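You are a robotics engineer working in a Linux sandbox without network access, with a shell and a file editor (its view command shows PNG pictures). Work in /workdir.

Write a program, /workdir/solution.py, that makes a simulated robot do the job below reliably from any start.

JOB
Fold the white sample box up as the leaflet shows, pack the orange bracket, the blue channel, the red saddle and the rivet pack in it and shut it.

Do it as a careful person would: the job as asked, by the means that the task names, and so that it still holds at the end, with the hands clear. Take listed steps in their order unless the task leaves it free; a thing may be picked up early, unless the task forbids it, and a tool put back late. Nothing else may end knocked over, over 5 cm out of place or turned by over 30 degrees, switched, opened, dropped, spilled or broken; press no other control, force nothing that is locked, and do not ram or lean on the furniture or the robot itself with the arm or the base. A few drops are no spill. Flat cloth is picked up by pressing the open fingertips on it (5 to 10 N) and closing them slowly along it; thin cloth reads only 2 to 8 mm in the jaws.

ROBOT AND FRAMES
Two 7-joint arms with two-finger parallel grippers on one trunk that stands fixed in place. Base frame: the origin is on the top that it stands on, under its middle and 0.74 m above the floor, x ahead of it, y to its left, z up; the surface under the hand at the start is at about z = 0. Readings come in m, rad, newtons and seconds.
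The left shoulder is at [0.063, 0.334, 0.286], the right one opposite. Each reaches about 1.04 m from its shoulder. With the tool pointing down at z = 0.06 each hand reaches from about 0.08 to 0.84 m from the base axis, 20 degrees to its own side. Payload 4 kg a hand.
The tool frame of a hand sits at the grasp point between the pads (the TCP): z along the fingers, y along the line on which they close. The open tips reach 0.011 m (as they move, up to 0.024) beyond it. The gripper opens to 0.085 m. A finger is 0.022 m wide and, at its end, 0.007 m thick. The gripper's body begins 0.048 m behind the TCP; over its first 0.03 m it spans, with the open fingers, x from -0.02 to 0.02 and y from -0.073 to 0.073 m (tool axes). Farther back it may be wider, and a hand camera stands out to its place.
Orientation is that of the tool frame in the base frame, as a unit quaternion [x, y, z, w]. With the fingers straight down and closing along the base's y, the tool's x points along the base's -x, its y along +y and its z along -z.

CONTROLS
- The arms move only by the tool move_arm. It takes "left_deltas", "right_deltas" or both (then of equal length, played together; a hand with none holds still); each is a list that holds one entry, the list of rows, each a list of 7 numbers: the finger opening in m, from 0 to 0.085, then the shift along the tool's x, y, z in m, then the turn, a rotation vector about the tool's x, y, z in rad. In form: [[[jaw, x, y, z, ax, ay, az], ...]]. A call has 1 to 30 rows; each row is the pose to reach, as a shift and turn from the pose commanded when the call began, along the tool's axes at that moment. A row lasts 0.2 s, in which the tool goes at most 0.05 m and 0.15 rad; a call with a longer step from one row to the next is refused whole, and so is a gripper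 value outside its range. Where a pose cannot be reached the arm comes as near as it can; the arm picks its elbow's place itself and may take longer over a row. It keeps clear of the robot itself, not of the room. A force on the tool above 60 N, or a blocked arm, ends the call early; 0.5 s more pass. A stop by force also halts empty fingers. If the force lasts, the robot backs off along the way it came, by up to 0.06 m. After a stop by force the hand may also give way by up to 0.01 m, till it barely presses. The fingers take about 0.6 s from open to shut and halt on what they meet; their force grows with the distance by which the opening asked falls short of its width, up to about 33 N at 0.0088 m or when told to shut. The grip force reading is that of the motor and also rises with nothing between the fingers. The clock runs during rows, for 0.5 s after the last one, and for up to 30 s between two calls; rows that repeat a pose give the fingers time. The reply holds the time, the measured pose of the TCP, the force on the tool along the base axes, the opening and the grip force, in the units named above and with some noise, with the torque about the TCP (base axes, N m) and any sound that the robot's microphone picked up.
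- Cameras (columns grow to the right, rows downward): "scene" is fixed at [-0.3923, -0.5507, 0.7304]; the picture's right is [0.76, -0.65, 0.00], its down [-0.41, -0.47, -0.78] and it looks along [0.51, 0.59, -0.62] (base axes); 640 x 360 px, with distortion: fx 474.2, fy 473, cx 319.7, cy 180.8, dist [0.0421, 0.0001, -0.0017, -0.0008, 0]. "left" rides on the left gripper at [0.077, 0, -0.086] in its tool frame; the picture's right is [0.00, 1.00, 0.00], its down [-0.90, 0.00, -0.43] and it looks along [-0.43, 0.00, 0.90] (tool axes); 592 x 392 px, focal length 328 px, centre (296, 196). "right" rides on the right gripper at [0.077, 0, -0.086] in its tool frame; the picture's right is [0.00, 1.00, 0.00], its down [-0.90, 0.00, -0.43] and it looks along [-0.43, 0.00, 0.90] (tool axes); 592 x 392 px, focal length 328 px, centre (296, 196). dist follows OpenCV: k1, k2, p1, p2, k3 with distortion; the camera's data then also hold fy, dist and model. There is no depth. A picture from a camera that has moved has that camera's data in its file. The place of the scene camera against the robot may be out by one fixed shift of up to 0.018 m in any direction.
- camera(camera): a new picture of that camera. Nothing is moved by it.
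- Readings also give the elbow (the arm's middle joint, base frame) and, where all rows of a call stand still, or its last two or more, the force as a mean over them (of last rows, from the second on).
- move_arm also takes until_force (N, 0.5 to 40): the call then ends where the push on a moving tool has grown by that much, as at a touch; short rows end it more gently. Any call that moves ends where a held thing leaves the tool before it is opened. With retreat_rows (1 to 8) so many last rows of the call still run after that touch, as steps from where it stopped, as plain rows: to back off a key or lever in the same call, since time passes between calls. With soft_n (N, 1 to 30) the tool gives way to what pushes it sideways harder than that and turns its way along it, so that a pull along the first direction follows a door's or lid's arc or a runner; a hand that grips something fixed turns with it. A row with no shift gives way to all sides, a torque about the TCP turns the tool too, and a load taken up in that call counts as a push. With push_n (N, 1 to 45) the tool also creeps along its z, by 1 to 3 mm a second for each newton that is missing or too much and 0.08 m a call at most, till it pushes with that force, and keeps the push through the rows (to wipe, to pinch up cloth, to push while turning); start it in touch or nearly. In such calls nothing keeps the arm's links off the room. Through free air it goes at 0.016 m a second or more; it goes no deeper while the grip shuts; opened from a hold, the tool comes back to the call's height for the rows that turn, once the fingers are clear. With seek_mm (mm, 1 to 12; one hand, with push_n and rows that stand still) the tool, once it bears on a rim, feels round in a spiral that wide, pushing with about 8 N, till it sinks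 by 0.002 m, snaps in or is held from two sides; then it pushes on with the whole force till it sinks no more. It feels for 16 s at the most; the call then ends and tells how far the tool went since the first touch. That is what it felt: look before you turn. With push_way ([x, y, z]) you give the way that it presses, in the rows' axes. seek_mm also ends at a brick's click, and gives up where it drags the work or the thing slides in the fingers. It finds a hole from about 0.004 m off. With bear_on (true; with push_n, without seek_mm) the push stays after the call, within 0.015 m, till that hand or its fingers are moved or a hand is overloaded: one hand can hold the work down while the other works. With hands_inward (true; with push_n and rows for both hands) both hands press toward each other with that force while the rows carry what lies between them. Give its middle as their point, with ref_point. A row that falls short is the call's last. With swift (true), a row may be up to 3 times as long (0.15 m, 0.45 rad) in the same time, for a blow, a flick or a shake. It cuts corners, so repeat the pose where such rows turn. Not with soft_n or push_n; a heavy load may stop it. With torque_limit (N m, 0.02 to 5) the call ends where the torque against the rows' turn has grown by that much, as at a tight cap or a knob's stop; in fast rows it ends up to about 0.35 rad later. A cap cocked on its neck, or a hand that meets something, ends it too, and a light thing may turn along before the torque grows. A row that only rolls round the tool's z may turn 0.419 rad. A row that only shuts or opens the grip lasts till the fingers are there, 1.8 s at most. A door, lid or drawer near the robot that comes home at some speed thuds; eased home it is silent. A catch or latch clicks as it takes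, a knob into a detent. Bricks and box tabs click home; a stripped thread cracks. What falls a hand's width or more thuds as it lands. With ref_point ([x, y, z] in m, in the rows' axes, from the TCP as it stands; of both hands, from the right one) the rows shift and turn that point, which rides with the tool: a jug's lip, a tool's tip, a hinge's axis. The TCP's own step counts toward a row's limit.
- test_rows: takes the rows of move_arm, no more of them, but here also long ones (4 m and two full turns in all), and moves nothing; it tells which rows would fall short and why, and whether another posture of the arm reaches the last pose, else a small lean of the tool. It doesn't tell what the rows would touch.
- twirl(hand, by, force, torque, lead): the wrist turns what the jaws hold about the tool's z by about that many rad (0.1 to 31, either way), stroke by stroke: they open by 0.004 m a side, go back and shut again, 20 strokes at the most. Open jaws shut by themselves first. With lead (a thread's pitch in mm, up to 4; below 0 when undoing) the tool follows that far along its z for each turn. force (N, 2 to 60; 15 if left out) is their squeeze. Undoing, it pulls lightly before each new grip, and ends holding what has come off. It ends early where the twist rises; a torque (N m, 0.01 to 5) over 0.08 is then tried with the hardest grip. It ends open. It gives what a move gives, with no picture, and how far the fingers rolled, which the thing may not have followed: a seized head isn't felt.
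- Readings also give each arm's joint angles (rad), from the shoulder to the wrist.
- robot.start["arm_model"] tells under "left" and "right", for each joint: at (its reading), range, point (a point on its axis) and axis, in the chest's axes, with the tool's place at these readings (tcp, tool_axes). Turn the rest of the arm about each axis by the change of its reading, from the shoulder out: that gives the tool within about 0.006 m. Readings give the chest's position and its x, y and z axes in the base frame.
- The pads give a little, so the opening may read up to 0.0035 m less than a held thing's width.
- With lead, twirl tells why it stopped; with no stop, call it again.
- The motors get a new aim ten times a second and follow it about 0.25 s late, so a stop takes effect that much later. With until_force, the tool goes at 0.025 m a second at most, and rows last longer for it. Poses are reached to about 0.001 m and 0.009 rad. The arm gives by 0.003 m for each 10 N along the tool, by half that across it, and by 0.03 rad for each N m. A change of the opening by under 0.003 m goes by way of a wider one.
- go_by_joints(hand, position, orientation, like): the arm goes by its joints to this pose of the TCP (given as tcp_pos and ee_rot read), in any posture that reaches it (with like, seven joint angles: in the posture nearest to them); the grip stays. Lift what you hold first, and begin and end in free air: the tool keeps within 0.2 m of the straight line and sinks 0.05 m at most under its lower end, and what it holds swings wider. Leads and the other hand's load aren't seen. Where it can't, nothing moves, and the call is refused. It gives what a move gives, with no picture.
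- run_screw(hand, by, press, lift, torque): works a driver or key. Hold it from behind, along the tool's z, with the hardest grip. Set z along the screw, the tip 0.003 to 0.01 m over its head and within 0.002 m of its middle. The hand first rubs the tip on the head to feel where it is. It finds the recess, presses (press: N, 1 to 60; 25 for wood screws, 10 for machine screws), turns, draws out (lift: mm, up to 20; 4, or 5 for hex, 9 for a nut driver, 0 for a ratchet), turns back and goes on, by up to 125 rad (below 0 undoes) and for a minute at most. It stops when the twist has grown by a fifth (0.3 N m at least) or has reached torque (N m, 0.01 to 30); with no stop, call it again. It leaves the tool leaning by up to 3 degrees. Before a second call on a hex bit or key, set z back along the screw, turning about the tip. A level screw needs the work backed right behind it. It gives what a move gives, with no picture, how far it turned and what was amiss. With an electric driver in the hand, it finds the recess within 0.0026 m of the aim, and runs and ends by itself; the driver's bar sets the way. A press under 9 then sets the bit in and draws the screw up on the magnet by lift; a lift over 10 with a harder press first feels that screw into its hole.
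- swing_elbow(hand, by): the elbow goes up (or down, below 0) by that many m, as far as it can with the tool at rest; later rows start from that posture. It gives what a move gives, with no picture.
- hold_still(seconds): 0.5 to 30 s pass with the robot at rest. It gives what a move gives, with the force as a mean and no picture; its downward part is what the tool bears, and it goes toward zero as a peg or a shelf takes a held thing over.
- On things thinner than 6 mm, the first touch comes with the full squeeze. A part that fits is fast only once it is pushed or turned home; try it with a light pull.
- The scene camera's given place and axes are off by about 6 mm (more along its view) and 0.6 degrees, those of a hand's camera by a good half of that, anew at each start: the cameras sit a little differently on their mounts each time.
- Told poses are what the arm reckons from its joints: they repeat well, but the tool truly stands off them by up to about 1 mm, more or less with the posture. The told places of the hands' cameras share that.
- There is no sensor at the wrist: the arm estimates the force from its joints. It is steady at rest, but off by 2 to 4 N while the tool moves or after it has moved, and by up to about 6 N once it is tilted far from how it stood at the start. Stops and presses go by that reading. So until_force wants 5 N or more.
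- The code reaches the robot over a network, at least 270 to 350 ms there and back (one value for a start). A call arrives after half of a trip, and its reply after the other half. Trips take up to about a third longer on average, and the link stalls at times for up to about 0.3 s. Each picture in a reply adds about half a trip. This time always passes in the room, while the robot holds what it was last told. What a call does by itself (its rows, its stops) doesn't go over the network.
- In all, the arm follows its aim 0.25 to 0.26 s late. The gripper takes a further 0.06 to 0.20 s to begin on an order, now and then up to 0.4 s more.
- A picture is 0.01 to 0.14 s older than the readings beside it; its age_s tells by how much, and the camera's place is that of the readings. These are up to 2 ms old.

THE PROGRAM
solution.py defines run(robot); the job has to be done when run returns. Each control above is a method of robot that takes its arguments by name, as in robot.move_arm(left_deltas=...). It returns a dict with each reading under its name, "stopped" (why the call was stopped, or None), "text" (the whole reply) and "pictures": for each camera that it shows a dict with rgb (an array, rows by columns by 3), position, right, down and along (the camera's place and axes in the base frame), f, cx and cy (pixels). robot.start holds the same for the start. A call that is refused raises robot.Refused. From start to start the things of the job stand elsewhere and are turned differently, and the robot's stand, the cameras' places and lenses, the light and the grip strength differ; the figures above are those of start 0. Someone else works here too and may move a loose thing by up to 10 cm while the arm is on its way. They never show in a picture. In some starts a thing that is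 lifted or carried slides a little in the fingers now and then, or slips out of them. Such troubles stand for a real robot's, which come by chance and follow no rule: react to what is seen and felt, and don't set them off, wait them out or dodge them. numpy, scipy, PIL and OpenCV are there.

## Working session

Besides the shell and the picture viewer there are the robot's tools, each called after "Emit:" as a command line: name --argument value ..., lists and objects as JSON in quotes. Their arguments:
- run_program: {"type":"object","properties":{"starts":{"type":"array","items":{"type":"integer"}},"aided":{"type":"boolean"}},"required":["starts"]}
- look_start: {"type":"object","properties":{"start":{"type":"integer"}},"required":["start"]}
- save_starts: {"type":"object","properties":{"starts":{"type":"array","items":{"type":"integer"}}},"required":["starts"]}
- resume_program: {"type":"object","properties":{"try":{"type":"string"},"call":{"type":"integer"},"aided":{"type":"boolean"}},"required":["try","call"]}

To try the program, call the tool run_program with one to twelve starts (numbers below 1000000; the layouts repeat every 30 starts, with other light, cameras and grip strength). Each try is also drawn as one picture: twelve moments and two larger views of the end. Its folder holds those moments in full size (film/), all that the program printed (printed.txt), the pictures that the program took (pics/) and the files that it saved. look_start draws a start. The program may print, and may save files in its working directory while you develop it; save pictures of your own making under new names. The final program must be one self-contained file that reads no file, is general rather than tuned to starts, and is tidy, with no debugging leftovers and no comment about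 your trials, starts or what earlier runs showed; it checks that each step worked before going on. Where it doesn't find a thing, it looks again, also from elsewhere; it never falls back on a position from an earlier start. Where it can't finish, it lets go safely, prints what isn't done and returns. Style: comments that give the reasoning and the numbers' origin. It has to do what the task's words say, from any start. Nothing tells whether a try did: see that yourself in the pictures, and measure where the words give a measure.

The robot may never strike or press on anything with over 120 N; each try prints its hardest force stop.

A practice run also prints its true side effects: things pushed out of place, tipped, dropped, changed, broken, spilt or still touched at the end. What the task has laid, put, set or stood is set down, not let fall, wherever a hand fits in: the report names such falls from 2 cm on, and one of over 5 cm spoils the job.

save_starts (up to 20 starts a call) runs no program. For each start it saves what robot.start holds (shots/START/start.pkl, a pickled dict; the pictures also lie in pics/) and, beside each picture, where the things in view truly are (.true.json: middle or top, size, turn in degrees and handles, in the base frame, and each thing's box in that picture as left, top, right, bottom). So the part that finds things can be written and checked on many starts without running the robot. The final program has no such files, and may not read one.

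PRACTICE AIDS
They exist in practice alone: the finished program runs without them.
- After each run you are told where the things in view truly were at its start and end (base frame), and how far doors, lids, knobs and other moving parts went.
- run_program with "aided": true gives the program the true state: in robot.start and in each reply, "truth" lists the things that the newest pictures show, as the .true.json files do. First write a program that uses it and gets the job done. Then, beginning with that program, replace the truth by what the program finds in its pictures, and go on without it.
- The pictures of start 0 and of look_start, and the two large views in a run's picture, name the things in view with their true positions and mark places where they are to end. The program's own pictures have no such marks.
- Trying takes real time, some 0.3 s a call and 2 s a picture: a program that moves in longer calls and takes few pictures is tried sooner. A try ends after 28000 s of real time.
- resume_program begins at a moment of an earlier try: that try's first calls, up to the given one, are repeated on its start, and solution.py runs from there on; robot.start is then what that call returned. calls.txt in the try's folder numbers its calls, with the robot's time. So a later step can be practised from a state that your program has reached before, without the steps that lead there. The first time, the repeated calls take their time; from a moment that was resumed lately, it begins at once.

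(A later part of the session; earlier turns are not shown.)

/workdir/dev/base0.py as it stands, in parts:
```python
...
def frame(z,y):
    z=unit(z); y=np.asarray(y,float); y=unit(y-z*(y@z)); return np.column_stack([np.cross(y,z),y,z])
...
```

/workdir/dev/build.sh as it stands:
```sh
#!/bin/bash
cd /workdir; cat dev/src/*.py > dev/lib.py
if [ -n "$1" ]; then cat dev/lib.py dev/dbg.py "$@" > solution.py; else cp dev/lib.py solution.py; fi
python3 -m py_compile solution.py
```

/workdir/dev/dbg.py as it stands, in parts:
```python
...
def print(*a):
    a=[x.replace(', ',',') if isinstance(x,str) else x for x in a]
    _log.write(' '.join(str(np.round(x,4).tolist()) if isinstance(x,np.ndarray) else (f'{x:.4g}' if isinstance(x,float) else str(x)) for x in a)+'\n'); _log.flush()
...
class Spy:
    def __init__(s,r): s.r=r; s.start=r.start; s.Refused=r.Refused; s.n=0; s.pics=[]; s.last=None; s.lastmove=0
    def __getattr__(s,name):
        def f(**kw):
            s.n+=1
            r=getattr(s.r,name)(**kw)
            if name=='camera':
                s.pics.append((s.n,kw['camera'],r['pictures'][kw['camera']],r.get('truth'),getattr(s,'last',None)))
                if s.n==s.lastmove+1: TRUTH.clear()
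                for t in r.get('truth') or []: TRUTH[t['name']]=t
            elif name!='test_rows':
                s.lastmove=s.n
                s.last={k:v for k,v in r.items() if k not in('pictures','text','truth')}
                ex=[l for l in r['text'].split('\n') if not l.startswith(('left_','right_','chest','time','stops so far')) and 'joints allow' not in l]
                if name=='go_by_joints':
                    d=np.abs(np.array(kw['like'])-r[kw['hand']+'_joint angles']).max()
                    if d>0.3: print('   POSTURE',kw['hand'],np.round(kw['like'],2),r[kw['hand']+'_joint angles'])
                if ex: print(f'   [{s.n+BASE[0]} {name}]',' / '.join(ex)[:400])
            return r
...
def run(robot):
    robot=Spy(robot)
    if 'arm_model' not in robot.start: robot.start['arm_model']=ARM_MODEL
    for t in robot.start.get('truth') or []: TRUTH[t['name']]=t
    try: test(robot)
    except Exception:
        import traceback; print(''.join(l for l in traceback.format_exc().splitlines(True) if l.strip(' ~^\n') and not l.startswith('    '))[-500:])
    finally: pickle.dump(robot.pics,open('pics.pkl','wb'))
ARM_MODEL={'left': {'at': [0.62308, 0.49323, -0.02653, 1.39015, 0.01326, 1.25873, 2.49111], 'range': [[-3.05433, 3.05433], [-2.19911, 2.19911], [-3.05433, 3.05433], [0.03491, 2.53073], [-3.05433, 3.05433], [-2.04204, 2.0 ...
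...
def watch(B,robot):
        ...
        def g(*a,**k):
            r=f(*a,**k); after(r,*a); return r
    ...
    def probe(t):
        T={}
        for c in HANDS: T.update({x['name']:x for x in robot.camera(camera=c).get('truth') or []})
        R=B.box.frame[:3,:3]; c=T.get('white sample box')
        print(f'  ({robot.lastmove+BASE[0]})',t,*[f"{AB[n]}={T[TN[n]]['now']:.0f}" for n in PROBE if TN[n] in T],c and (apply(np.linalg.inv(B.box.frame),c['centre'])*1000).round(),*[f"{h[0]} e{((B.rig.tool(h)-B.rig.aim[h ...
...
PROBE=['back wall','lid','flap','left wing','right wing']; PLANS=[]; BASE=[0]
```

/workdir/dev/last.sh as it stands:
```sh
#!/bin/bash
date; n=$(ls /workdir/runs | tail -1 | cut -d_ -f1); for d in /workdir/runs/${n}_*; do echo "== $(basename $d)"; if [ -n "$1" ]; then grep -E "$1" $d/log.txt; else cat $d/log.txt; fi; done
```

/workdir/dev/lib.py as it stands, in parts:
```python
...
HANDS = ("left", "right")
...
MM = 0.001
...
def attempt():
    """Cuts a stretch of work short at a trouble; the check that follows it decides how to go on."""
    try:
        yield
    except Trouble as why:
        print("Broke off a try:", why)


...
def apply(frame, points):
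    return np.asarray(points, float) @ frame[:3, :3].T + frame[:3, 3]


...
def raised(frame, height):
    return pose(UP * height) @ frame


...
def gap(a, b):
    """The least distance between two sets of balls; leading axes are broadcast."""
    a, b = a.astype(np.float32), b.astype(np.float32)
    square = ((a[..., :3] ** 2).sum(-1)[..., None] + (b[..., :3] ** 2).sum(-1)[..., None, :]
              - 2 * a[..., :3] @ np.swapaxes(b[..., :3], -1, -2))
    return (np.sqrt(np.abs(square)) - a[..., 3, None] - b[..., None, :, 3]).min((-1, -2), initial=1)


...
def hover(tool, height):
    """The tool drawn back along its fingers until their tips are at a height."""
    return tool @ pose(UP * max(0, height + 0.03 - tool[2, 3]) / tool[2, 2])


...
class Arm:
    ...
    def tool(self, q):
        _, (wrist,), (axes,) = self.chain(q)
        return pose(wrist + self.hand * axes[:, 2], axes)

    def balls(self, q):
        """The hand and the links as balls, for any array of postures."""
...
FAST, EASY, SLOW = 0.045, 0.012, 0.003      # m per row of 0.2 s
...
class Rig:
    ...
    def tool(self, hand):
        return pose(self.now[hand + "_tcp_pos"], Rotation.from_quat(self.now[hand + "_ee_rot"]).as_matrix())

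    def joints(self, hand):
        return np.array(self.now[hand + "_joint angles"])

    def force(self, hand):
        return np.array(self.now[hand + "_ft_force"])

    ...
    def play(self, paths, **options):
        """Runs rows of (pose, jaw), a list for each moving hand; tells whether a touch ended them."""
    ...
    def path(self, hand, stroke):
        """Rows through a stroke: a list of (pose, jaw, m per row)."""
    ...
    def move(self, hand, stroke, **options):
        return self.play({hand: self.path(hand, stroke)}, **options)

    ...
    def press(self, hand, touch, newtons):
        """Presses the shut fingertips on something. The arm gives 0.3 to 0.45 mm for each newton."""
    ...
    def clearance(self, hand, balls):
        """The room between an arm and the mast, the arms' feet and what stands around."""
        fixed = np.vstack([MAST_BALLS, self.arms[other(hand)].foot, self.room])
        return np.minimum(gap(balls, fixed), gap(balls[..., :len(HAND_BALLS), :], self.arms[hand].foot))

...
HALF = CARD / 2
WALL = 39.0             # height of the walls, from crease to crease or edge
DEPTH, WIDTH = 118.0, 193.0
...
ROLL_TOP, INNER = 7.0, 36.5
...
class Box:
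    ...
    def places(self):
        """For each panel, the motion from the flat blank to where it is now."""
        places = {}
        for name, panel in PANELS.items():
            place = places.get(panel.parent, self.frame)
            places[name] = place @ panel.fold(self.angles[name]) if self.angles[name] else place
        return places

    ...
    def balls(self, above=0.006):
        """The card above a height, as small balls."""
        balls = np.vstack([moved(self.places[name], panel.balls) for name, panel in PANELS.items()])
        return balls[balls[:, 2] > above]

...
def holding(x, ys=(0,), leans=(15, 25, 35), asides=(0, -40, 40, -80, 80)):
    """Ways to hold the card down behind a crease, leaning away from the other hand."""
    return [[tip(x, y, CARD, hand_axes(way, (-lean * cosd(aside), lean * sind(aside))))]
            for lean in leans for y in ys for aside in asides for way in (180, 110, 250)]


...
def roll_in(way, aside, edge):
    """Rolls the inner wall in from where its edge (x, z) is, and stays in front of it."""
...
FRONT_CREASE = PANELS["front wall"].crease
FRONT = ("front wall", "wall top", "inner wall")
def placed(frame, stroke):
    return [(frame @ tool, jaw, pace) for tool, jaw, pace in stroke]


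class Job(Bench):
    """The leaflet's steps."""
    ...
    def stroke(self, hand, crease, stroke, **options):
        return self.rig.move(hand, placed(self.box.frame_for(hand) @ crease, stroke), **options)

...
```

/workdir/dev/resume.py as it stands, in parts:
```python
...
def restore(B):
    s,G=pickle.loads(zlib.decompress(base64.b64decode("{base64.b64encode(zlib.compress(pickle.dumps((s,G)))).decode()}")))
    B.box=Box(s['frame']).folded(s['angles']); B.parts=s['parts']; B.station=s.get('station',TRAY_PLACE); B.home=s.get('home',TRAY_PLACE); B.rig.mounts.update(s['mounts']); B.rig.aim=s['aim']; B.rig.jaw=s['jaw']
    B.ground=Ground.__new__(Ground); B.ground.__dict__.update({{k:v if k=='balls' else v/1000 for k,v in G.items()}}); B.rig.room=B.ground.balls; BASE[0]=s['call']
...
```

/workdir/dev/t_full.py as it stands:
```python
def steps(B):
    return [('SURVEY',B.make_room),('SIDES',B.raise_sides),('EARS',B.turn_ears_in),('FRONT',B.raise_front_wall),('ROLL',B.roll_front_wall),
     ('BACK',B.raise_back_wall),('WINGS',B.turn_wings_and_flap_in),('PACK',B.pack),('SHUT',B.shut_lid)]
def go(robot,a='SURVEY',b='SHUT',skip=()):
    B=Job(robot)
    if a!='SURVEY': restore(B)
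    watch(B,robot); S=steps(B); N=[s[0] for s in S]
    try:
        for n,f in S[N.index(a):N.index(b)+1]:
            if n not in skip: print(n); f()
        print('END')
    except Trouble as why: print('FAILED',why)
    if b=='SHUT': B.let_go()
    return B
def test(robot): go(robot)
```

```bash
cd /workdir; echo ==15;  sed -n '1,$p' runs/066_start15/log.txt | cut -c1-260; for n in 0 6 9 12 19 21 28; do echo == $n; sed -n '/^FRONT/,/^PACK/p' runs/066_start$n/log.txt | grep -E "=|\[|plan|Broke" | cut -c1-120; done
```

```text
==15
SURVEY
#30 t116 blu 203,241,-79 
#30 t116 ora 417,139,70 e[2,0] -1 
#30 t116 riv 212,147,23 e[1,0] -1 
#30 t116 red 176,-368,77 e[0,0] -0 
#30 t116 box 102,-170,-113 s0.95 e-1.0+0.8-0.4
#33 t128 red 177,-369,-103 e[1,-1] -0 
#42 t147 red 211,-380,-103 e[0,-1] 0 
#48 t165 riv 212,146,-158 e[1,-1] -2 
#57 t183 riv 308,197,-156 e[2,0] 0 
#63 t206 box 103,-171,-113 s0.91 e-0.7+1.6-0.3
#68 t218 box 119,-108,-135 s0.85 e-1.2+2.4-0.4
#72 t230 box 119,-108,-135 s0.73 e-1.3+2.6-0.3
#77 t245 box 109,-50,-147 s0.95 e-1.3+0.4-0.5
#81 t255 box 108,-50,-147 s0.97 e-1.2+0.1-0.4
#86 t267 box 109,-10,-156 s0.97 e-1.5+0.1-0.2
#90 t277 box 109,-12,-156 s0.76 e-1.0+1.4-0.3
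#95 t287 box 136,-7,-176 s0.97 e-0.9-0.1-0.1
#100 t303 box 137,-7,-176 s0.98 e-1.5+0.0-0.1
#105 t312 box 144,-1,-179 s0.96 e-1.2+0.3-0.1
SIDES
   plan l ease 0.24 w2 h20
#111 t333 box 145,-1,-179 s0.97 e-1.7-0.0-0.1
#122 t362 box 145,2,-178 s0.97 e-1.7-0.4-0.1 LS=81/82 LB=-10/-10 LF=-11/-10
   plan r ease 0.39 w2 h39
#126 t371 box 144,3,-178 s0.97 e-1.0-1.2-0.2
#137 t401 box 145,2,-178 s0.98 e-0.7-1.3-0.0 RS=2/2
   plan r ease 0.42 w2 h39
#141 t405 box 145,2,-178 s0.97 e-0.7-1.2-0.1
#152 t435 box 147,1,-178 s0.98 e-0.9-1.4-0.2 RS=81/82 RB=-10/-10 RF=-10/-10
EARS
#156 t456 blu 202,243,100 e[0,0] 0 
#165 t474 blu 213,292,-79 e[1,0] -0 
#170 t495 riv 308,197,25 e[2,0] 1 
#179 t515 riv 308,293,25 e[1,0] 1 
#184 t529 ora 416,140,71 e[1,1] 0 
   [189 move_arm] stopped in row 13 (left hand): the force on the tool changed by as much as was asked; the commanded pose now lies on the row's line,as far along as the tool got
#193 t549 ora 372,357,70 e[0,1] -0 
#197 t558 box 148,-0,-178 s0.97 e-2.0-0.4-0.2
#205 t574 box 229,114,180 s0.94 e-2.3+0.2-0.1
#210 t586 box 228,114,-180 s0.94 e-1.1+0.5+0.1
#219 t611 box 229,115,-180 s0.91 e-1.3+0.5-0.1 LB=89/91
   plan r ease 0.25 w6 h52
#224 t624 box 229,115,180 s0.93 e-2.2+0.1-0.4
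#233 t650 box 229,115,-180 s0.96 e-1.6+0.2-0.2 LF=88/85
#236 t659 box 229,116,-180 s0.93 e-1.5-0.1-0.3
#244 t672 box 212,75,-155 s0.93 e-1.6-0.3+0.0
   plan r ease 0.52 w12 h39
#249 t682 box 211,75,-155 s0.94 e-1.1-0.8-0.3
#258 t707 box 212,75,-155 s0.96 e-1.1-0.6-0.2 RB=87/86
   plan r ease 0.37 w18 h119
#264 t732 box 212,76,-155 s0.94 e-1.4-1.1-0.1
#273 t758 box 211,75,-155 s0.95 e-1.3-1.2-0.0 RF=85/86
FRONT
#278 t778 box 211,75,-155 s0.98 e-1.1-0.6-0.1
#292 t822 box 211,74,-155 s0.95 e-1.3+0.4-0.1 FW=39/40 WT=2/12 IW=16/1
ROLL
#297 t840 box 211,75,-155 s0.95 e-1.6-0.5-0.0
#312 t881 box 210,75,-155 s0.93 e-1.3-0.8-0.0 FW=37/36 WT=4/17 IW=38/26
#316 t902 box 211,74,-155 s0.93 e-1.3+0.6+0.1
#324 t919 box 190,-85,180 s0.91 e-1.5-0.2+0.0
   plan l ease 0.32 w2 h2
   TRAVEL cost 68
#332 t945 box 189,-85,180 s0.93 e-0.1-0.6+0.3
   [340 move_arm] right hand out of reach,approached as far as the arm can: row 1 (row 1: joint 4 at its end (1 is at the shoulder); short by 0.008 m and 0.0 rad)
Broke off a try: a pose is out of reach
#350 t1003 box 211,-84,178 s0.93 e-1.0-1.0-0.2 FW=49/52 WT=34/26 IW=67/68
   plan r ease 0.28 w0 h5
#355 t1036 box 212,-85,178 s0.80 e-1.7-0.7+0.2
   [362 move_arm] left hand out of reach,approached as far as the arm can: row 7 (row 7: the arm would meet the other arm; short by 0.006 m and 0.0 rad)
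Broke off a try: a pose is out of reach
   TRAVEL cost 35
FAILED the right arm finds no way: it found no way there; nothing moved
   [370 move_arm] left hand out of reach,approached as far as the arm can: row 1 (row 1: the arm would meet the other arm; short by 0.017 m and 0.0 rad)
Broke off a try: a pose is out of reach
   TRAVEL cost 35
Broke off a try: the right arm finds no way: it found no way there; nothing moved
== 0
#266 t774 box 205,-5,-177 s0.93 e-0.9-0.7-0.1 FW=47/45
   plan l ease 0.38 w0 h5
#283 t839 box 204,-6,-177 s0.93 e-1.3+0.3-0.3 FW=36/35 WT=0/4 IW=44/41
   plan r ease 0.31 w0 h20
   [299 move_arm] heard: click,click
#307 t918 box 207,-6,-177 s0.93 e-1.8-0.3-0.1 FW=90/89 WT=90/89 IW=90/90 LS=90/89 RS=90/89 LF=90/90 RB=82/85 RF=90/90
#334 t1001 box 229,-61,90 s0.93 tilt44 e-0.4-0.1-0.1 BW=45/0
   plan r ease 0.58 w0 h15
#348 t1047 box 228,-61,89 s0.95 tilt44 e-0.3+1.1-0.4 LW=92/92
#352 t1056 box 229,-61,89 s0.95 tilt44 e+0.1+0.3-0.4 BW=45/45
#362 t1085 box 230,-61,90 s0.94 tilt44 e-0.3-0.3+0.1 RW=91/91
#376 t1125 box 231,-60,90 s0.91 tilt44 e+1.2+0.0+0.4 FL=37/39
== 6
#230 t637 box 210,-4,-179 s0.95 e+0.2+0.8+0.1 FW=45/45 IW=2/1
   plan r ease 0.55 w0 h20
#250 t699 box 210,-5,-179 s0.95 e-0.4+1.0-0.1 FW=43/45 WT=3/1 IW=35/32
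   plan r ease 0.29 w0 h20
   [267 move_arm] heard: click,click
#274 t773 box 212,-4,-179 s0.94 e-1.7+0.6-0.0 FW=90/89 WT=90/88 IW=90/91 LS=90/89 RS=90/89 LF=90/90 RB=84/88 RF=90/90
#301 t854 box 229,-62,90 s0.91 tilt44 e-2.1-0.1+0.1 BW=45/0
#315 t901 box 229,-62,90 s0.87 tilt44 e-0.8+0.3-0.3 BW=45/45 LW=89/90
#330 t941 box 229,-62,90 s0.94 tilt44 e-2.6-0.1+0.3 RW=91/91
   plan l ease 0.57 w4 h4
#345 t983 box 229,-61,90 s0.89 tilt44 e-0.6+1.5-0.3 FL=39/40
== 9
#203 t575 box 211,-1,179 s0.93 e-1.0+1.3+0.1 FW=46/46
#222 t637 box 210,-1,179 s0.92 e-1.0+1.1-0.1 FW=38/41 WT=9/1 IW=33/38
   plan r ease 0.22 w0 h5
   [238 move_arm] heard: click,click
#245 t709 box 212,1,179 s0.95 e-2.4+0.7+0.2 FW=90/89 WT=90/88 IW=90/91 LS=90/89 RS=90/89 LF=90/90 RF=90/90
#272 t791 box 230,-60,90 s0.93 tilt44 e-1.0-0.2+0.1 BW=45/0
   plan r ease 0.57 w0 h15
#286 t836 box 229,-61,89 s0.95 tilt44 e-0.9-0.1-0.5 LW=89/91
#290 t845 box 230,-61,90 s0.93 tilt44 e-0.9-0.5-0.2 BW=45/45
#300 t875 box 230,-60,90 s0.93 tilt44 e-1.2-0.7+0.2 RW=92/91
#314 t915 box 231,-61,90 s0.95 tilt44 e-0.8-0.4+0.7 FL=38/40
== 12
#185 t554 box 223,-13,176 s0.93 e-0.7+0.3+0.0 FW=46/46
#205 t617 box 223,-13,176 s0.87 e-0.6+0.6-0.4 FW=18/38 WT=18/7 IW=57/37
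   plan l ease 0.43 w0 h22
   [222 move_arm] heard: click,click
#229 t694 box 223,-14,176 s0.89 e-1.3-0.0+0.2 FW=90/89 WT=90/86 IW=90/93 LS=90/89 RS=90/89 LB=86/89 RB=92/93 RF=90/90
#256 t773 box 209,-62,90 s0.88 tilt44 e-0.8+0.1+0.2 BW=45/0
   plan r ease 0.59 w4 h33
#270 t821 box 208,-62,90 s0.89 tilt44 e+0.1+0.7-0.5 BW=45/45 LW=90/90
#298 t893 box 210,-62,90 s0.94 tilt44 e-0.6-0.1-0.1 RW=91/90
#313 t934 box 212,-63,91 s0.92 tilt44 e-0.6+0.5-0.1 FL=32/38
   plan l ease 0.54 w4 h4
#327 t959 box 212,-63,91 s0.89 tilt44 e-0.1+0.3-0.0 FL=40/42
== 19
#238 t708 box 205,-2,-178 s0.96 e-0.5+0.3-0.1 FW=2/0 IW=-3/0
#256 t770 box 204,-2,-178 s0.96 e-0.9+0.2-0.1 FW=9/9 WT=0/-2
#274 t833 box 203,-3,-178 s0.95 e-0.2+0.3-0.0 FW=47/45 WT=0/1 IW=0/1
   plan l ease 0.38 w0 h5
#291 t897 box 202,-4,-178 s0.95 e-0.4+0.9-0.1 FW=39/37 WT=0/4 IW=40/39
   plan r ease 0.22 w0 h5
   [308 move_arm] heard: click,click
#315 t970 box 205,-2,-178 s0.89 e-1.7-0.6-0.3 FW=90/89 WT=90/86 IW=90/93 LS=90/89 RS=90/89 LF=90/90 RB=82/84 RF=90/90
#342 t1053 box 229,-60,90 s0.90 tilt45 e-0.8+0.6-0.0 BW=45/0
   plan r ease 0.58 w0 h15
#346 t1070 box 229,-60,89 s0.97 tilt45 e-0.6+0.7-0.3 RB=82/86
#356 t1100 box 229,-61,89 s0.95 tilt45 e-1.3+0.5-0.3 LW=91/91
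#360 t1115 box 230,-60,89 s0.95 tilt45 e-0.7-0.4-0.3 BW=45/45
   plan l ease 0.56 w0 h15
#384 t1170 box 210,-60,90 s0.96 tilt45 e-1.4-0.2-0.3 RW=90/90
   plan l ease 0.56 w4 h4
#399 t1208 box 210,-61,91 s0.89 tilt45 e-0.1+1.6-0.6 FL=37/40
== 21
#185 t547 box 211,-2,179 s0.91 e-1.0+1.0+0.0 FW=43/45 IW=5/1
   plan r ease 0.59 w0 h20
#204 t605 box 211,-2,179 s0.87 e-1.2+1.2+0.0 FW=40/40 WT=1/5 IW=40/37
   plan r ease 0.22 w0 h5
   [221 move_arm] heard: click,click
#228 t678 box 214,-1,180 s0.95 e-3.4+0.7+0.1 FW=90/89 WT=90/86 IW=90/93 LS=90/89 RS=90/89 LB=88/90 LF=90/90 RB=85/87 RF=
#255 t761 box 229,-60,90 s0.82 tilt44 e-1.0+0.2-0.1 BW=45/0
   plan r ease 0.56 w0 h15
#269 t807 box 229,-61,90 s0.94 tilt44 e-1.1+0.6-0.5 LW=90/91
#273 t816 box 230,-61,90 s0.91 tilt44 e-1.3-0.5-0.4 BW=45/45
#283 t845 box 230,-61,90 s0.87 tilt44 e-1.9-0.8-0.1 RW=91/91
#298 t886 box 233,-61,91 s0.93 tilt44 e-0.3-2.1+0.2 FL=31/38
#311 t910 box 234,-60,91 s0.91 tilt44 e+0.5-2.6+0.4 FL=34/40
#337 t958 box 234,-59,92 s0.92 tilt44 e+0.5-2.0+0.6 FL=36/42
== 28
#196 t583 box 209,3,-179 s0.91 e-1.1-0.5+0.4 FW=45/45
   plan r ease 0.56 w0 h20
#215 t641 box 208,2,-179 s0.89 e-0.8+0.0+0.0 FW=36/39 WT=4/2 IW=42/39
   plan l ease 0.22 w0 h7
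   press r 28 [-3.7, -1.6, 21.7]
   [230 move_arm] heard: click,click
#238 t715 box 209,2,-179 s0.93 e-2.0-0.4+0.3 FW=90/89 WT=90/88 IW=90/91 LS=90/89 RS=90/89 LB=87/90 LF=90/90
#265 t798 box 230,-61,90 s0.86 tilt44 e-0.1-0.5+0.2 BW=45/0
#279 t846 box 228,-61,90 s0.86 tilt44 e+1.0+0.7-0.1 BW=45/45 LW=89/90
#294 t888 box 229,-61,90 s0.92 tilt44 e-0.5+0.0-0.1 RW=92/91
#308 t929 box 232,-62,91 s0.91 tilt44 e+0.2-1.4+0.8 FL=32/37
#321 t953 box 233,-61,91 s0.91 tilt44 e+0.1-1.9+0.5 FL=35/41
#334 t978 box 233,-61,92 s0.92 tilt44 e+0.6-2.2+0.6 FL=32/41
#347 t1004 box 233,-61,92 s0.92 tilt44 e+1.1-2.3+0.6 FL=34/42
```

```bash
cd /workdir; cat v/plan5.py dev/fake.py dev/resume.py; sed -n '/#2[0-9][0-9] /p' runs/066_start1/log2.txt; echo; grep -E "#2[6-9][0-9] " runs/066_start13/log2.txt;  echo; grep -E "#2[5-7][0-9] " runs/066_start6/log2.txt; sed -n 209,218p runs/066_start1/calls.txt
```

```text
exec(open('/workdir/v/plan1.py').read().split("if __name__")[0])
for n in map(int,sys.argv[1:]):
    B=bench(n); B.__class__=Job; B.parts={}; g=B.rig; t=time.time(); B.probe=lambda t:0
    g.press=lambda *a:0; g.play=lambda *a,**k:0; g.jump=lambda *a:0
    def see(f=({},),names=()):
        A={}
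        for k in names: A[k]=85 if 'side' in k or 'wing' in k else 88 if len(names)==1 and 'ear' in k else -13 if 'ear' in k else 46
        if names==FRONT: A=dict(zip(FRONT,(47,1,1) if B.box.angles['front wall']<5 else (39,4,37)))
        if names is PANELS: A=f[0] if len(f)==2 else {'base':45,'back wall':45}
        if len(names)==5: A=dict.fromkeys(names,90)
        B.box=B.box.folded(A); return True
    B.see_box=see
    def sh(F):
        if apart(F,B.box.frame)>.001: print(' ->%d,%d,%d'%tuple(xyh(F)),end='')
        B.box=B.box.at(F)
    B.shift=sh
    def ap(p,h):
        print(f" {p.hand[0]}{p.ease:.2f}"+('!' if p.score<p.ease-.8 else ''),end=''); g.clicks+=2
        for k,(T,q) in p.goals.items(): g.now[k+'_joint angles']=q; g.aim[k]=T
        return True
    B.approach=ap; print(n,end='')
    for f in (lambda:B.settle(TRAY_PLACE),B.raise_sides,B.turn_ears_in,B.raise_front_wall,B.roll_front_wall,lambda:B.settle(LID_PLACE),B.raise_back_wall,B.turn_wings_and_flap_in,lambda:B.settle(PACK_PLACE),lambda:B.settle(on_table(.25,0,90)),B.shut_lid): f(); print(' |',end='')
    print(f'{time.time()-t:.0f}s')
import pickle,sys,os,builtins
class Fake:
    def __init__(s,n=3): s.start=pickle.load(open(f'/workdir/shots/{n}/start.pkl','rb'))
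def load(path='/workdir/solution.py'):
    os.chdir('/tmp'); ns={}; exec(compile(open(path).read(),path,'exec'),ns); ns['print']=builtins.print; return ns
# usage: resume.py RUN CALLNO(log #) -> writes dev/state.py with the Bench state; prints the call to resume from
import sys,pickle,zlib,base64,numpy as np
S,G=pickle.load(open(f'/workdir/runs/{sys.argv[1]}/states.pkl','rb')); s=S[int(sys.argv[2])]
G={k:(v if k=='balls' else np.uint8(np.minimum(v*1000,255).round())) for k,v in G.items()}
open('/workdir/dev/state.py','w').write(f'''
import zlib,base64
def restore(B):
    s,G=pickle.loads(zlib.decompress(base64.b64decode("{base64.b64encode(zlib.compress(pickle.dumps((s,G)))).decode()}")))
    B.box=Box(s['frame']).folded(s['angles']); B.parts=s['parts']; B.station=s.get('station',TRAY_PLACE); B.home=s.get('home',TRAY_PLACE); B.rig.mounts.update(s['mounts']); B.rig.aim=s['aim']; B.rig.jaw=s['jaw']
    B.ground=Ground.__new__(Ground); B.ground.__dict__.update({{k:v if k=='balls' else v/1000 for k,v in G.items()}}); B.rig.room=B.ground.balls; BASE[0]=s['call']
''')
print('resume call',s['call'])
#271 t851 r n13 e[-2.3, 0.2, -0.1] F[-4.4, 0.3, 1.1] other F[-1.3, -0.6, 25.7] split[-0.1 -0.3]
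#272 t853 r n2 e[-3.2, 0.5, 4.5] F[-6.4, -1.5, 14.7] other F[-1.0, -0.3, 25.7] split[-0.1 -0.3]
#275 t873 l n8 e[0.5, -0.1, -0.8] F[2.1, -0.6, -1.8] other F[-3.2, -1.0, 13.5] split[0.1 0.3]
#276 t877 r n4 e[-0.2, 0.5, 4.4] F[-2.3, -1.7, 12.0] other F[0.2, 1.8, -1.8] split[-0.1 -0.3]
#277 t879 r n1 e[-1.3, 0.4, 14.1] F[-8.3, -6.4, 34.4] other F[4.7, 1.8, -1.1] split[-0.1 -0.3]
#278 t880 r n1 e[-0.9, 0.6, 16.8] F[-9.4, -7.6, 39.6] other F[5.5, 2.4, -1.6] split[-0.1 -0.3]
#279 t881 r n1 e[-0.8, 0.6, 19.5] F[-9.4, -7.8, 45.4] other F[4.5, 3.8, -1.7] split[-0.1 -0.3]

#279 t828 r n15 e[-3.2, -0.7, -0.3] F[-3.0, 0.0, 3.2] other F[0.8, 0.2, 26.4] split[-0.4  1. ]
#280 t830 r n2 e[-3.3, 0.3, 5.0] F[-7.6, 1.9, 15.5] other F[1.4, -0.0, 26.6] split[-0.4  1. ]

#260 t742 r n15 e[-2.6, -0.7, -0.3] F[-3.0, 0.0, 1.0] other F[0.5, 1.1, 27.0] split[-0.9  0.2]
#261 t744 r n2 e[-3.5, 0.2, 4.4] F[-6.5, -1.5, 13.6] other F[0.8, 1.1, 26.9] split[-0.9  0.2]
#264 t760 l n8 e[2.3, -0.1, -0.4] F[4.7, 1.4, -0.4] other F[-3.5, -1.0, 12.0] split[ 0.9 -0.2]
#265 t763 r n4 e[0.2, -0.1, 4.1] F[-1.1, -2.4, 9.4] other F[0.8, 1.7, -0.8] split[-0.9  0.2]
#266 t765 r n1 e[0.2, 0.2, 15.9] F[-4.9, -6.7, 37.6] other F[3.6, 2.3, -0.8] split[-0.9  0.2]
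#267 t766 r n1 e[-0.6, 0.3, 16.5] F[-6.4, -8.4, 41.7] other F[3.8, 1.7, -0.4] split[-0.9  0.2]
#268 t767 r n1 e[-0.5, 0.4, 19.2] F[-6.9, -10.0, 47.2] other F[3.6, 2.1, -0.5] split[-0.9  0.2]
209 617.7 s go_by_joints
210 618.1 s camera
211 618.6 s camera
212 620.9 s move_arm
213 623.2 s move_arm
214 624.2 s move_arm
215 631.0 s move_arm
216 633.8 s move_arm
217 635.6 s move_arm
218 638.0 s move_arm
```

```bash
cd /workdir; python3 - <<'E'
s=open('dev/dbg.py').read()
s=s.replace("s.pics=[]; s.last=None;","s.pics=[]; s.calls=[]; s.last=None;")
s=s.replace("""            r=getattr(s.r,name)(**kw)
""","""            try: r=getattr(s.r,name)(**kw)
            except s.Refused as why:
                s.calls.append((s.n+BASE[0],name,kw,{**(s.last or {}),'text':'REFUSED '+str(why)})); print(f'   [{s.n+BASE[0]} {name}] REFUSED',str(why)[:60]); raise
            if name!='camera': s.calls.append((s.n+BASE[0],name,kw,{k:v for k,v in r.items() if k not in('pictures','truth')}))
""")
s=s.replace("finally: pickle.dump(robot.pics,open('pics.pkl','wb'))","finally: pickle.dump(robot.pics,open('pics.pkl','wb')); pickle.dump(robot.calls,open('calls.pkl','wb'))")
open('dev/dbg.py','w').write(s)
E
python3 dev/resume.py 066_start1 211; cat > dev/t.py <<'E'
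def test(robot):
    B=Job(robot); restore(B); watch(B,robot); g=B.rig
    PROBE[:]=FRONT
    hold=holding(-102,leans=(30,38))[20][0][0]
    g.press('left',B.box.frame@FRONT_CREASE@hold,28); B.probe('pressed')
    place = np.linalg.inv(B.box.frame @ FRONT_CREASE) @ B.box.places["inner wall"]
    e=apply(place, MM * np.array([-DEPTH / 2 - WALL - ROLL_TOP - INNER, 0, HALF]))[::2] / MM
    S=roll_in(0,0,e)
    for k in range(0,len(S),2):
        with attempt(): B.stroke('right',FRONT_CREASE,S[k:k+2])
        B.probe(str(k)); print('   gap',gap(*[g.arms[h].balls(g.joints(h)) for h in HANDS]),g.clearance('left',g.arms['left'].balls(g.joints('left'))))
    print(g.joints('left'),g.joints('right'))
E
dev/build.sh dev/state.py dev/t_full.py dev/t.py
```

```text
resume call 209/workdir/dev/resume.py:4: RuntimeWarning: overflow encountered in multiply
  G={k:(v if k=='balls' else np.uint8(np.minimum(v*1000,255).round())) for k,v in G.items()}
```

Emit:
resume_program --try "066_start1" --call 209 --aided true

```text
start 1: the program ran to its end; ended at 647 s after 29 calls; force stops 0; side effects: pk box is still touched; pk box inner is still touched; picture: runs/067_start1/film.png
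truly, at the start (base frame, m): white sample box middle [0.209, -0.003, 0.002], turned 103.0 degrees; orange bracket middle [0.211, -0.195, 0.014], turned 158.0 degrees; white sample box inside top [0.208, -0.003, 0.003], turned 103.0 degrees; blue channel middle [0.173, -0.286, 0.012], turned 67.0 degrees; red saddle middle [0.079, 0.242, 0.012], turned 128.0 degrees; rivet pack middle [0.002, -0.183, 0.012], turned -165.0 degrees; white sample box inner wall middle [0.33, 0.025, 0.002], turned to 0.0 degrees (shut 90.0, open 0.0); white sample box wall top middle [0.309, 0.02, 0.002], turned to -0.0 degrees (shut 90.0, open 0.0); white sample box front wall middle [0.286, 0.015, 0.002], turned to -0.0 degrees (shut 90.0, open 0.0); white sample box left front ear middle [0.313, -0.098, 0.002], turned to 0.0 degrees (shut 90.0, open 0.0); white sample box right front ear middle [0.262, 0.128, 0.002], turned to 0.0 degrees (shut 90.0, open 0.0); white sample box left side middle [0.235, -0.116, 0.002], turned to 0.0 degrees (shut 90.0, open 0.0); white sample box right side middle [0.184, 0.111, 0.002], turned to 0.0 degrees (shut 90.0, open 0.0); white sample box back wall middle [0.133, -0.02, 0.002], turned to -0.0 degrees (shut 90.0, open 0.0); white sample box left back ear middle [0.159, -0.133, 0.002], turned to 0.0 degrees (shut 90.0, open 0.0); white sample box right back ear middle [0.108, 0.093, 0.002], turned to 0.0 degrees (shut 90.0, open 0.0)
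truly, at the end (base frame, m): white sample box middle [0.212, 0.0, 0.001], turned 94.0 degrees; orange bracket middle [0.244, -0.349, 0.014], turned 157.0 degrees; blue channel middle [0.173, -0.286, 0.012], turned 67.0 degrees; red saddle middle [0.181, 0.292, 0.012], turned 128.0 degrees; rivet pack middle [0.277, -0.252, 0.012], turned -96.0 degrees; white sample box inner wall middle [0.26, 0.003, 0.028], turned to 120.9 degrees (shut 90.0, open 0.0); white sample box wall top middle [0.269, 0.003, 0.043], turned to 40.4 degrees (shut 90.0, open 0.0); white sample box front wall middle [0.271, 0.003, 0.021], turned to 89.9 degrees (shut 90.0, open 0.0); white sample box back wall middle [0.133, -0.005, 0.001], turned to 0.3 degrees (shut 90.0, open 0.0); white sample box left back ear middle [0.161, -0.079, 0.022], turned to 88.9 degrees (shut 90.0, open 0.0); white sample box right back ear middle [0.152, 0.071, 0.022], turned to 91.0 degrees (shut 90.0, open 0.0); white sample box lid middle [0.06, -0.01, 0.002], turned to 0.1 degrees (shut 90.0, open 0.0); white sample box left side middle [0.218, -0.098, 0.021], turned to 86.7 degrees (shut 90.0, open 0.0); white sample box right side middle [0.206, 0.097, 0.021], turned to 86.7 degrees (shut 90.0, open 0.0); white sample box left lid wing middle [0.064, -0.116, 0.002], turned to 0.1 degrees (shut 90.0, open 0.0); white sample box right lid wing middle [0.051, 0.096, 0.002], turned to 0.0 degrees (shut 90.0, open 0.0)
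truly, parts that move: white sample box inner wall turns from 90 (shut) to 0 (open) degrees: 0 at the start, 0 to 125.4 on the way, 120.9 at the end; white sample box wall top turns from 90 (shut) to 0 (open) degrees: -0 at the start, -0 to 48.7 on the way, 40.4 at the end; white sample box front wall turns from 90 (shut) to 0 (open) degrees: -0 at the start, -0 to 90.7 on the way, 89.9 at the end; white sample box left front ear turns from 90 (shut) to 0 (open) degrees: 0 at the start, -35.5 to 149.7 on the way, 89.5 at the end; white sample box right front ear turns from 90 (shut) to 0 (open) degrees: 0 at the start, -39.4 to 156 on the way, 89.5 at the end; white sample box left side turns from 90 (shut) to 0 (open) degrees: 0 at the start, -0.1 to 148 on the way, 86.7 at the end; white sample box right side turns from 90 (shut) to 0 (open) degrees: 0 at the start, 0 to 148.7 on the way, 86.7 at the end; white sample box back wall turns from 90 (shut) to 0 (open) degrees: -0 at the start, -0 to 0.3 on the way, 0.3 at the end
```

```bash
cd /workdir; dev/last.sh
```

```text
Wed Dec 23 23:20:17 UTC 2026
== 067_start1
  (212) pressed FW=43 WT=5 IW=34 [-0.0, 1.0, 1.0] l e[2.6,2.4,10.8] F[9,-2,28] r e[-0.1,-0.2,0.2] F[0,0,-1]
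  (215) 0 FW=43 WT=5 IW=34 [-0.0, 1.0, 1.0] l e[2.5,2.4,10.8] F[8,-2,28] r e[-0.2,0.3,-0.7] F[-1,0,-1]
   gap 0.08121763 0.01026161
  (218) 2 FW=31 WT=11 IW=61 [-0.0, 1.0, 1.0] l e[2.4,2.4,10.8] F[8,-2,28] r e[-2.5,-0.3,2.8] F[-2,0,4]
   gap 0.080550045 0.010564484
  (221) 4 FW=53 WT=13 IW=70 [-0.0, 1.0, 1.0] l e[2.3,2.4,10.8] F[8,-2,28] r e[-0.6,-0.2,1.9] F[0,1,3]
   gap 0.074845076 0.010564484
  (224) 6 FW=74 WT=14 IW=82 [-0.0, 1.0, 1.0] l e[2.3,2.4,10.8] F[8,-2,28] r e[-0.5,-0.3,1.4] F[-1,1,4]
   gap 0.04371323 0.0110047385
  (227) 8 FW=88 WT=14 IW=112 [-0.0, 1.0, 1.0] l e[2.2,2.4,10.8] F[8,-2,28] r e[0.0,-0.4,2.1] F[1,0,5]
   gap 0.025079504 0.0110047385
  (230) 10 FW=90 WT=31 IW=125 [-0.0, -0.0, 1.0] l e[2.0,2.4,10.6] F[7,-1,28] r e[5.0,-0.7,5.0] F[10,2,13]
   gap 0.014188744 0.011489548
  (233) 12 FW=91 WT=49 IW=124 [-3.0, -0.0, 1.0] l e[-0.6,2.3,10.6] F[4,-1,27] r e[6.2,-0.5,2.2] F[11,0,8]
   gap 0.019009873 0.011793271
  (236) 14 FW=90 WT=40 IW=121 [-3.0, -0.0, 1.0] l e[-0.8,2.2,10.6] F[3,-1,27] r e[1.5,0.7,-0.2] F[3,1,0]
   gap 0.027461223 0.012289755
[1.682, 0.901, 0.033, 1.747, 0.464, 1.07, -0.148] [0.998, 0.632, -0.096, 2.084, 0.147, 0.431, -1.143]
```

```bash
cd /workdir; cat > dev/t.py <<'E'
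def test(robot):
    B=Job(robot); restore(B); watch(B,robot); g=B.rig
    PROBE[:]=FRONT
    hold=holding(-102,leans=(30,38))[20][0][0]
    g.press('left',B.box.frame@FRONT_CREASE@hold,28)
    place = np.linalg.inv(B.box.frame @ FRONT_CREASE) @ B.box.places["inner wall"]
    e=apply(place, MM * np.array([-DEPTH / 2 - WALL - ROLL_TOP - INNER, 0, HALF]))[::2] / MM
    S=roll_in(0,0,e); aim=dict(g.aim); print(g.joints('left'))
    with attempt(): B.stroke('right',FRONT_CREASE,S)
    print(g.now['text']); print((g.tool('left')-aim['left'])[:3,3]*1000, Rotation.from_matrix(g.tool('left')[:3,:3]@aim['left'][:3,:3].T).as_rotvec())
    B.probe('end'); print('   gap',gap(*[g.arms[h].balls(g.joints(h)) for h in HANDS]),g.clearance('left',g.arms['left'].balls(g.joints('left'))))
    for k in range(3):
        with attempt(): g.play({'right':[(g.aim['right'],0)]*30})
        print(g.joints('left'),(g.tool('left')-aim['left'])[:3,3]*1000,g.clearance('left',g.arms['left'].balls(g.joints('left'))))
E
dev/build.sh dev/state.py dev/t_full.py dev/t.py
```

```text
(no output)
```

Emit:
resume_program --try "066_start1" --call 209 --aided true

```text
start 1: the program ran to its end; ended at 655 s after 10 calls; force stops 0; side effects: pk box is still touched; pk box inner is still touched; picture: runs/068_start1/film.png
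truly, at the start (base frame, m): white sample box middle [0.209, -0.003, 0.002], turned 103.0 degrees; orange bracket middle [0.211, -0.195, 0.014], turned 158.0 degrees; white sample box inside top [0.208, -0.003, 0.003], turned 103.0 degrees; blue channel middle [0.173, -0.286, 0.012], turned 67.0 degrees; red saddle middle [0.079, 0.242, 0.012], turned 128.0 degrees; rivet pack middle [0.002, -0.183, 0.012], turned -165.0 degrees; white sample box inner wall middle [0.33, 0.025, 0.002], turned to 0.0 degrees (shut 90.0, open 0.0); white sample box wall top middle [0.309, 0.02, 0.002], turned to -0.0 degrees (shut 90.0, open 0.0); white sample box front wall middle [0.286, 0.015, 0.002], turned to -0.0 degrees (shut 90.0, open 0.0); white sample box left front ear middle [0.313, -0.098, 0.002], turned to 0.0 degrees (shut 90.0, open 0.0); white sample box right front ear middle [0.262, 0.128, 0.002], turned to 0.0 degrees (shut 90.0, open 0.0); white sample box left side middle [0.235, -0.116, 0.002], turned to 0.0 degrees (shut 90.0, open 0.0); white sample box right side middle [0.184, 0.111, 0.002], turned to 0.0 degrees (shut 90.0, open 0.0); white sample box back wall middle [0.133, -0.02, 0.002], turned to -0.0 degrees (shut 90.0, open 0.0); white sample box left back ear middle [0.159, -0.133, 0.002], turned to 0.0 degrees (shut 90.0, open 0.0); white sample box right back ear middle [0.108, 0.093, 0.002], turned to 0.0 degrees (shut 90.0, open 0.0)
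truly, at the end (base frame, m): white sample box middle [0.211, 0.0, 0.001], turned 94.0 degrees; orange bracket middle [0.244, -0.349, 0.014], turned 157.0 degrees; blue channel middle [0.173, -0.286, 0.012], turned 67.0 degrees; red saddle middle [0.181, 0.292, 0.012], turned 128.0 degrees; rivet pack middle [0.277, -0.252, 0.012], turned -96.0 degrees; white sample box inner wall middle [0.26, 0.003, 0.028], turned to 122.9 degrees (shut 90.0, open 0.0); white sample box wall top middle [0.268, 0.004, 0.043], turned to 36.9 degrees (shut 90.0, open 0.0); white sample box front wall middle [0.27, 0.004, 0.021], turned to 90.3 degrees (shut 90.0, open 0.0); white sample box back wall middle [0.133, -0.005, 0.001], turned to 0.3 degrees (shut 90.0, open 0.0); white sample box left back ear middle [0.16, -0.079, 0.022], turned to 88.9 degrees (shut 90.0, open 0.0); white sample box right back ear middle [0.151, 0.072, 0.022], turned to 91.0 degrees (shut 90.0, open 0.0); white sample box lid middle [0.06, -0.01, 0.002], turned to -0.0 degrees (shut 90.0, open 0.0); white sample box left side middle [0.218, -0.097, 0.021], turned to 86.2 degrees (shut 90.0, open 0.0); white sample box right side middle [0.205, 0.098, 0.021], turned to 86.2 degrees (shut 90.0, open 0.0); white sample box left lid wing middle [0.064, -0.116, 0.002], turned to 0.1 degrees (shut 90.0, open 0.0); white sample box right lid wing middle [0.05, 0.096, 0.002], turned to 0.0 degrees (shut 90.0, open 0.0)
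truly, parts that move: white sample box inner wall turns from 90 (shut) to 0 (open) degrees: 0 at the start, 0 to 122.9 on the way, 122.9 at the end; white sample box wall top turns from 90 (shut) to 0 (open) degrees: -0 at the start, -0 to 37.9 on the way, 36.9 at the end; white sample box front wall turns from 90 (shut) to 0 (open) degrees: -0 at the start, -0 to 90.3 on the way, 90.3 at the end; white sample box left front ear turns from 90 (shut) to 0 (open) degrees: 0 at the start, 0 to 89.7 on the way, 89.7 at the end; white sample box right front ear turns from 90 (shut) to 0 (open) degrees: 0 at the start, 0 to 89.7 on the way, 89.7 at the end; white sample box left side turns from 90 (shut) to 0 (open) degrees: 0 at the start, 0 to 86.2 on the way, 86.2 at the end; white sample box right side turns from 90 (shut) to 0 (open) degrees: 0 at the start, 0 to 86.2 on the way, 86.2 at the end; white sample box back wall turns from 90 (shut) to 0 (open) degrees: -0 at the start, -0 to 0.3 on the way, 0.3 at the end
```

```bash
cd /workdir; dev/last.sh
```

```text
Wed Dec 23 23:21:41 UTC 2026
== 068_start1
[1.684, 0.899, 0.03, 1.747, 0.461, 1.07, -0.147]
time: 633.1
left_tcp_pos: [0.1553,-0.0158,0.0274]
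left_ee_rot: [-0.568,0.755,0.035,0.326]
left_ft_force: [-4.1,2.0,28.0]
left_moment: [-0.36,-0.48,-0.32]
left_width: 0.0
left_grip_force: 22.3
left_joint angles: [1.684,0.901,0.033,1.747,0.464,1.07,-0.148]
left_elbow: [0.028,0.002,0.547]
right_tcp_pos: [0.241,0.0016,0.0312]
right_ee_rot: [0.999,0.032,-0.002,0.0]
right_ft_force: [-3.7,-0.4,3.4]
right_moment: [-0.08,-0.11,-0.09]
right_width: 0.0
right_grip_force: 22.6
right_joint angles: [0.983,0.635,-0.115,2.079,0.152,0.44,-1.148]
right_elbow: [0.2029,-0.1259,0.6251]
right joints allow a turn about the tool's z of: [1.745,-5.236]
chest position: [-0.0,-0.0,0.2857]
chest axes: [[1.0,0.0,0.0002],[0.0,1.0,0.0],[-0.0002,0.0,1.0]]
[0.2381, -2.3297, 11.0256] [-0.0032, -0.0096, 0.0028]
  (214) end FW=90 WT=38 IW=122 [-2.0, -0.0, 1.0] l e[-0.1,2.3,11.0] F[4,-2,28] r e[2.7,-0.1,-0.0] F[4,0,3]
   gap 0.027072646 0.011835843
[1.682, 0.901, 0.033, 1.747, 0.464, 1.07, -0.148] [0.4381, -2.2297, 11.0256] 0.012289755
[1.682, 0.901, 0.033, 1.747, 0.464, 1.07, -0.15] [0.5381, -2.2297, 11.0256] 0.012289755
[1.682, 0.901, 0.033, 1.747, 0.464, 1.07, -0.15] [0.6381, -2.2297, 11.0256] 0.012289755
```

```bash
cd /workdir; cat > dev/t.py <<'E'
def test(robot):
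    B=Job(robot); restore(B); watch(B,robot); g=B.rig
    hold=B.box.frame@FRONT_CREASE@holding(-102,leans=(30,38))[20][0][0]
    g.move('left',[(hover(hold,0.005),0,0.02)])
    for d in (10,12,13,14,15,16,18):
        with attempt():
            g.move('left',[(raised(hold,-d*MM),0,SLOW)])
            print(d,(g.tool('left')-g.aim['left'])[:3,3]*1000,g.force('left'))
            g.play({'right':[(g.aim['right'],0)]*3}); print('ok3')
            g.move('right',[(raised(g.aim['right'],0.04),0,SLOW),(g.aim['right'],0,SLOW)]); print('ok30',gap(*[g.arms[h].balls(g.joints(h)) for h in HANDS]))
E
dev/build.sh dev/state.py dev/t_full.py dev/t.py
```

```text
(no output)
```

Emit:
resume_program --try "066_start1" --call 209 --aided false

```text
start 1: the program ran to its end; ended at 684 s after 22 calls; force stops 0; side effects: pk box is still touched; picture: runs/069_start1/film.png
truly, at the start (base frame, m): white sample box middle [0.209, -0.003, 0.002], turned 103.0 degrees; orange bracket middle [0.211, -0.195, 0.014], turned 158.0 degrees; white sample box inside top [0.208, -0.003, 0.003], turned 103.0 degrees; blue channel middle [0.173, -0.286, 0.012], turned 67.0 degrees; red saddle middle [0.079, 0.242, 0.012], turned 128.0 degrees; rivet pack middle [0.002, -0.183, 0.012], turned -165.0 degrees; white sample box inner wall middle [0.33, 0.025, 0.002], turned to 0.0 degrees (shut 90.0, open 0.0); white sample box wall top middle [0.309, 0.02, 0.002], turned to -0.0 degrees (shut 90.0, open 0.0); white sample box front wall middle [0.286, 0.015, 0.002], turned to -0.0 degrees (shut 90.0, open 0.0); white sample box left front ear middle [0.313, -0.098, 0.002], turned to 0.0 degrees (shut 90.0, open 0.0); white sample box right front ear middle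 [0.262, 0.128, 0.002], turned to 0.0 degrees (shut 90.0, open 0.0); white sample box left side middle [0.235, -0.116, 0.002], turned to 0.0 degrees (shut 90.0, open 0.0); white sample box right side middle [0.184, 0.111, 0.002], turned to 0.0 degrees (shut 90.0, open 0.0); white sample box back wall middle [0.133, -0.02, 0.002], turned to -0.0 degrees (shut 90.0, open 0.0); white sample box left back ear middle [0.159, -0.133, 0.002], turned to 0.0 degrees (shut 90.0, open 0.0); white sample box right back ear middle [0.108, 0.093, 0.002], turned to 0.0 degrees (shut 90.0, open 0.0)
truly, at the end (base frame, m): white sample box middle [0.21, -0.001, 0.001], turned 94.0 degrees; orange bracket middle [0.244, -0.349, 0.014], turned 157.0 degrees; white sample box inside top [0.208, -0.001, 0.003], turned 94.0 degrees; blue channel middle [0.173, -0.286, 0.012], turned 67.0 degrees; red saddle middle [0.181, 0.292, 0.012], turned 128.0 degrees; rivet pack middle [0.277, -0.252, 0.012], turned -96.0 degrees; white sample box back wall middle [0.131, -0.006, 0.001], turned to 0.3 degrees (shut 90.0, open 0.0); white sample box left back ear middle [0.158, -0.081, 0.023], turned to 88.9 degrees (shut 90.0, open 0.0); white sample box right back ear middle [0.149, 0.072, 0.023], turned to 91.0 degrees (shut 90.0, open 0.0); white sample box inner wall middle [0.304, 0.005, 0.052], turned to 34.3 degrees (shut 90.0, open 0.0); white sample box lid middle [0.058, -0.011, 0.002], turned to 0.1 degrees (shut 90.0, open 0.0); white sample box left side middle [0.216, -0.1, 0.021], turned to 82.9 degrees (shut 90.0, open 0.0); white sample box wall top middle [0.299, 0.005, 0.031], turned to 4.8 degrees (shut 90.0, open 0.0); white sample box right side middle [0.203, 0.098, 0.021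], turned to 83.9 degrees (shut 90.0, open 0.0); white sample box front wall middle [0.283, 0.004, 0.015], turned to 43.2 degrees (shut 90.0, open 0.0); white sample box left front ear middle [0.272, -0.072, 0.024], turned to 84.9 degrees (shut 90.0, open 0.0)
truly, parts that move: white sample box inner wall turns from 90 (shut) to 0 (open) degrees: 0 at the start, 0 to 34.4 on the way, 34.3 at the end; white sample box wall top turns from 90 (shut) to 0 (open) degrees: -0 at the start, -0 to 4.9 on the way, 4.8 at the end; white sample box front wall turns from 90 (shut) to 0 (open) degrees: -0 at the start, -0 to 43.2 on the way, 43.2 at the end; white sample box left front ear turns from 90 (shut) to 0 (open) degrees: 0 at the start, 0 to 85 on the way, 84.9 at the end; white sample box right front ear turns from 90 (shut) to 0 (open) degrees: 0 at the start, 0 to 88.7 on the way, 88.7 at the end; white sample box left side turns from 90 (shut) to 0 (open) degrees: 0 at the start, 0 to 82.9 on the way, 82.9 at the end; white sample box right side turns from 90 (shut) to 0 (open) degrees: 0 at the start, 0 to 84 on the way, 83.9 at the end; white sample box back wall turns from 90 (shut) to 0 (open) degrees: -0 at the start, -0 to 0.3 on the way, 0.3 at the end
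```

```bash
cd /workdir; dev/last.sh
```

```text
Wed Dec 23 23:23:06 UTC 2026
== 069_start1
10 [-1.2619, -1.8297, 7.5356] [-6.1, 0.2, 20.3]
ok3
ok30 0.082571685
12 [-1.1619, -1.8297, 9.4356] [-6.3, 0.7, 23.1]
ok3
ok30 0.082670376
13 [-0.9619, -1.9297, 10.4356] [-6.2, 0.6, 25.8]
ok3
ok30 0.08254708
14 [-0.7619, -1.9297, 11.3356] [-6.2, 0.7, 28.6]
ok3
ok30 0.08196369
15 [-0.5619, -1.7297, 12.5356] [-6.1, 1.0, 30.5]
ok3
ok30 0.08226457
16 [-0.3619, -1.8297, 13.4356] [-5.0, 1.6, 32.2]
ok3
ok30 0.082047805
18 [-0.2619, -1.9297, 15.3356] [-5.2, 2.9, 37.0]
ok3
ok30 0.08197194
```

```bash
cd /workdir; cat > dev/t.py <<'E'
def test(robot):
    B=Job(robot); restore(B); watch(B,robot); g=B.rig; PROBE[:]=FRONT
    hold=B.box.frame@FRONT_CREASE@holding(-102,leans=(30,38))[20][0][0]; g.aim['left']=hold
    place = np.linalg.inv(B.box.frame @ FRONT_CREASE) @ B.box.places["inner wall"]
    e=apply(place, MM * np.array([-DEPTH / 2 - WALL - ROLL_TOP - INNER, 0, HALF]))[::2] / MM
    P=g.path('right',placed(B.box.frame@FRONT_CREASE,roll_in(0,0,e))); print(len(P)); g.aim['right']=P[29][0]
    def info(): B.probe(''); print(g.joints('left'),g.joints('right'),gap(*[g.arms[h].balls(g.joints(h)) for h in HANDS]))
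    info()
    for k in range(30,len(P)):
        with attempt(): g.play({'right':P[k:k+1]})
        info()
E
dev/build.sh dev/state.py dev/t_full.py dev/t.py
```

```text
(no output)
```

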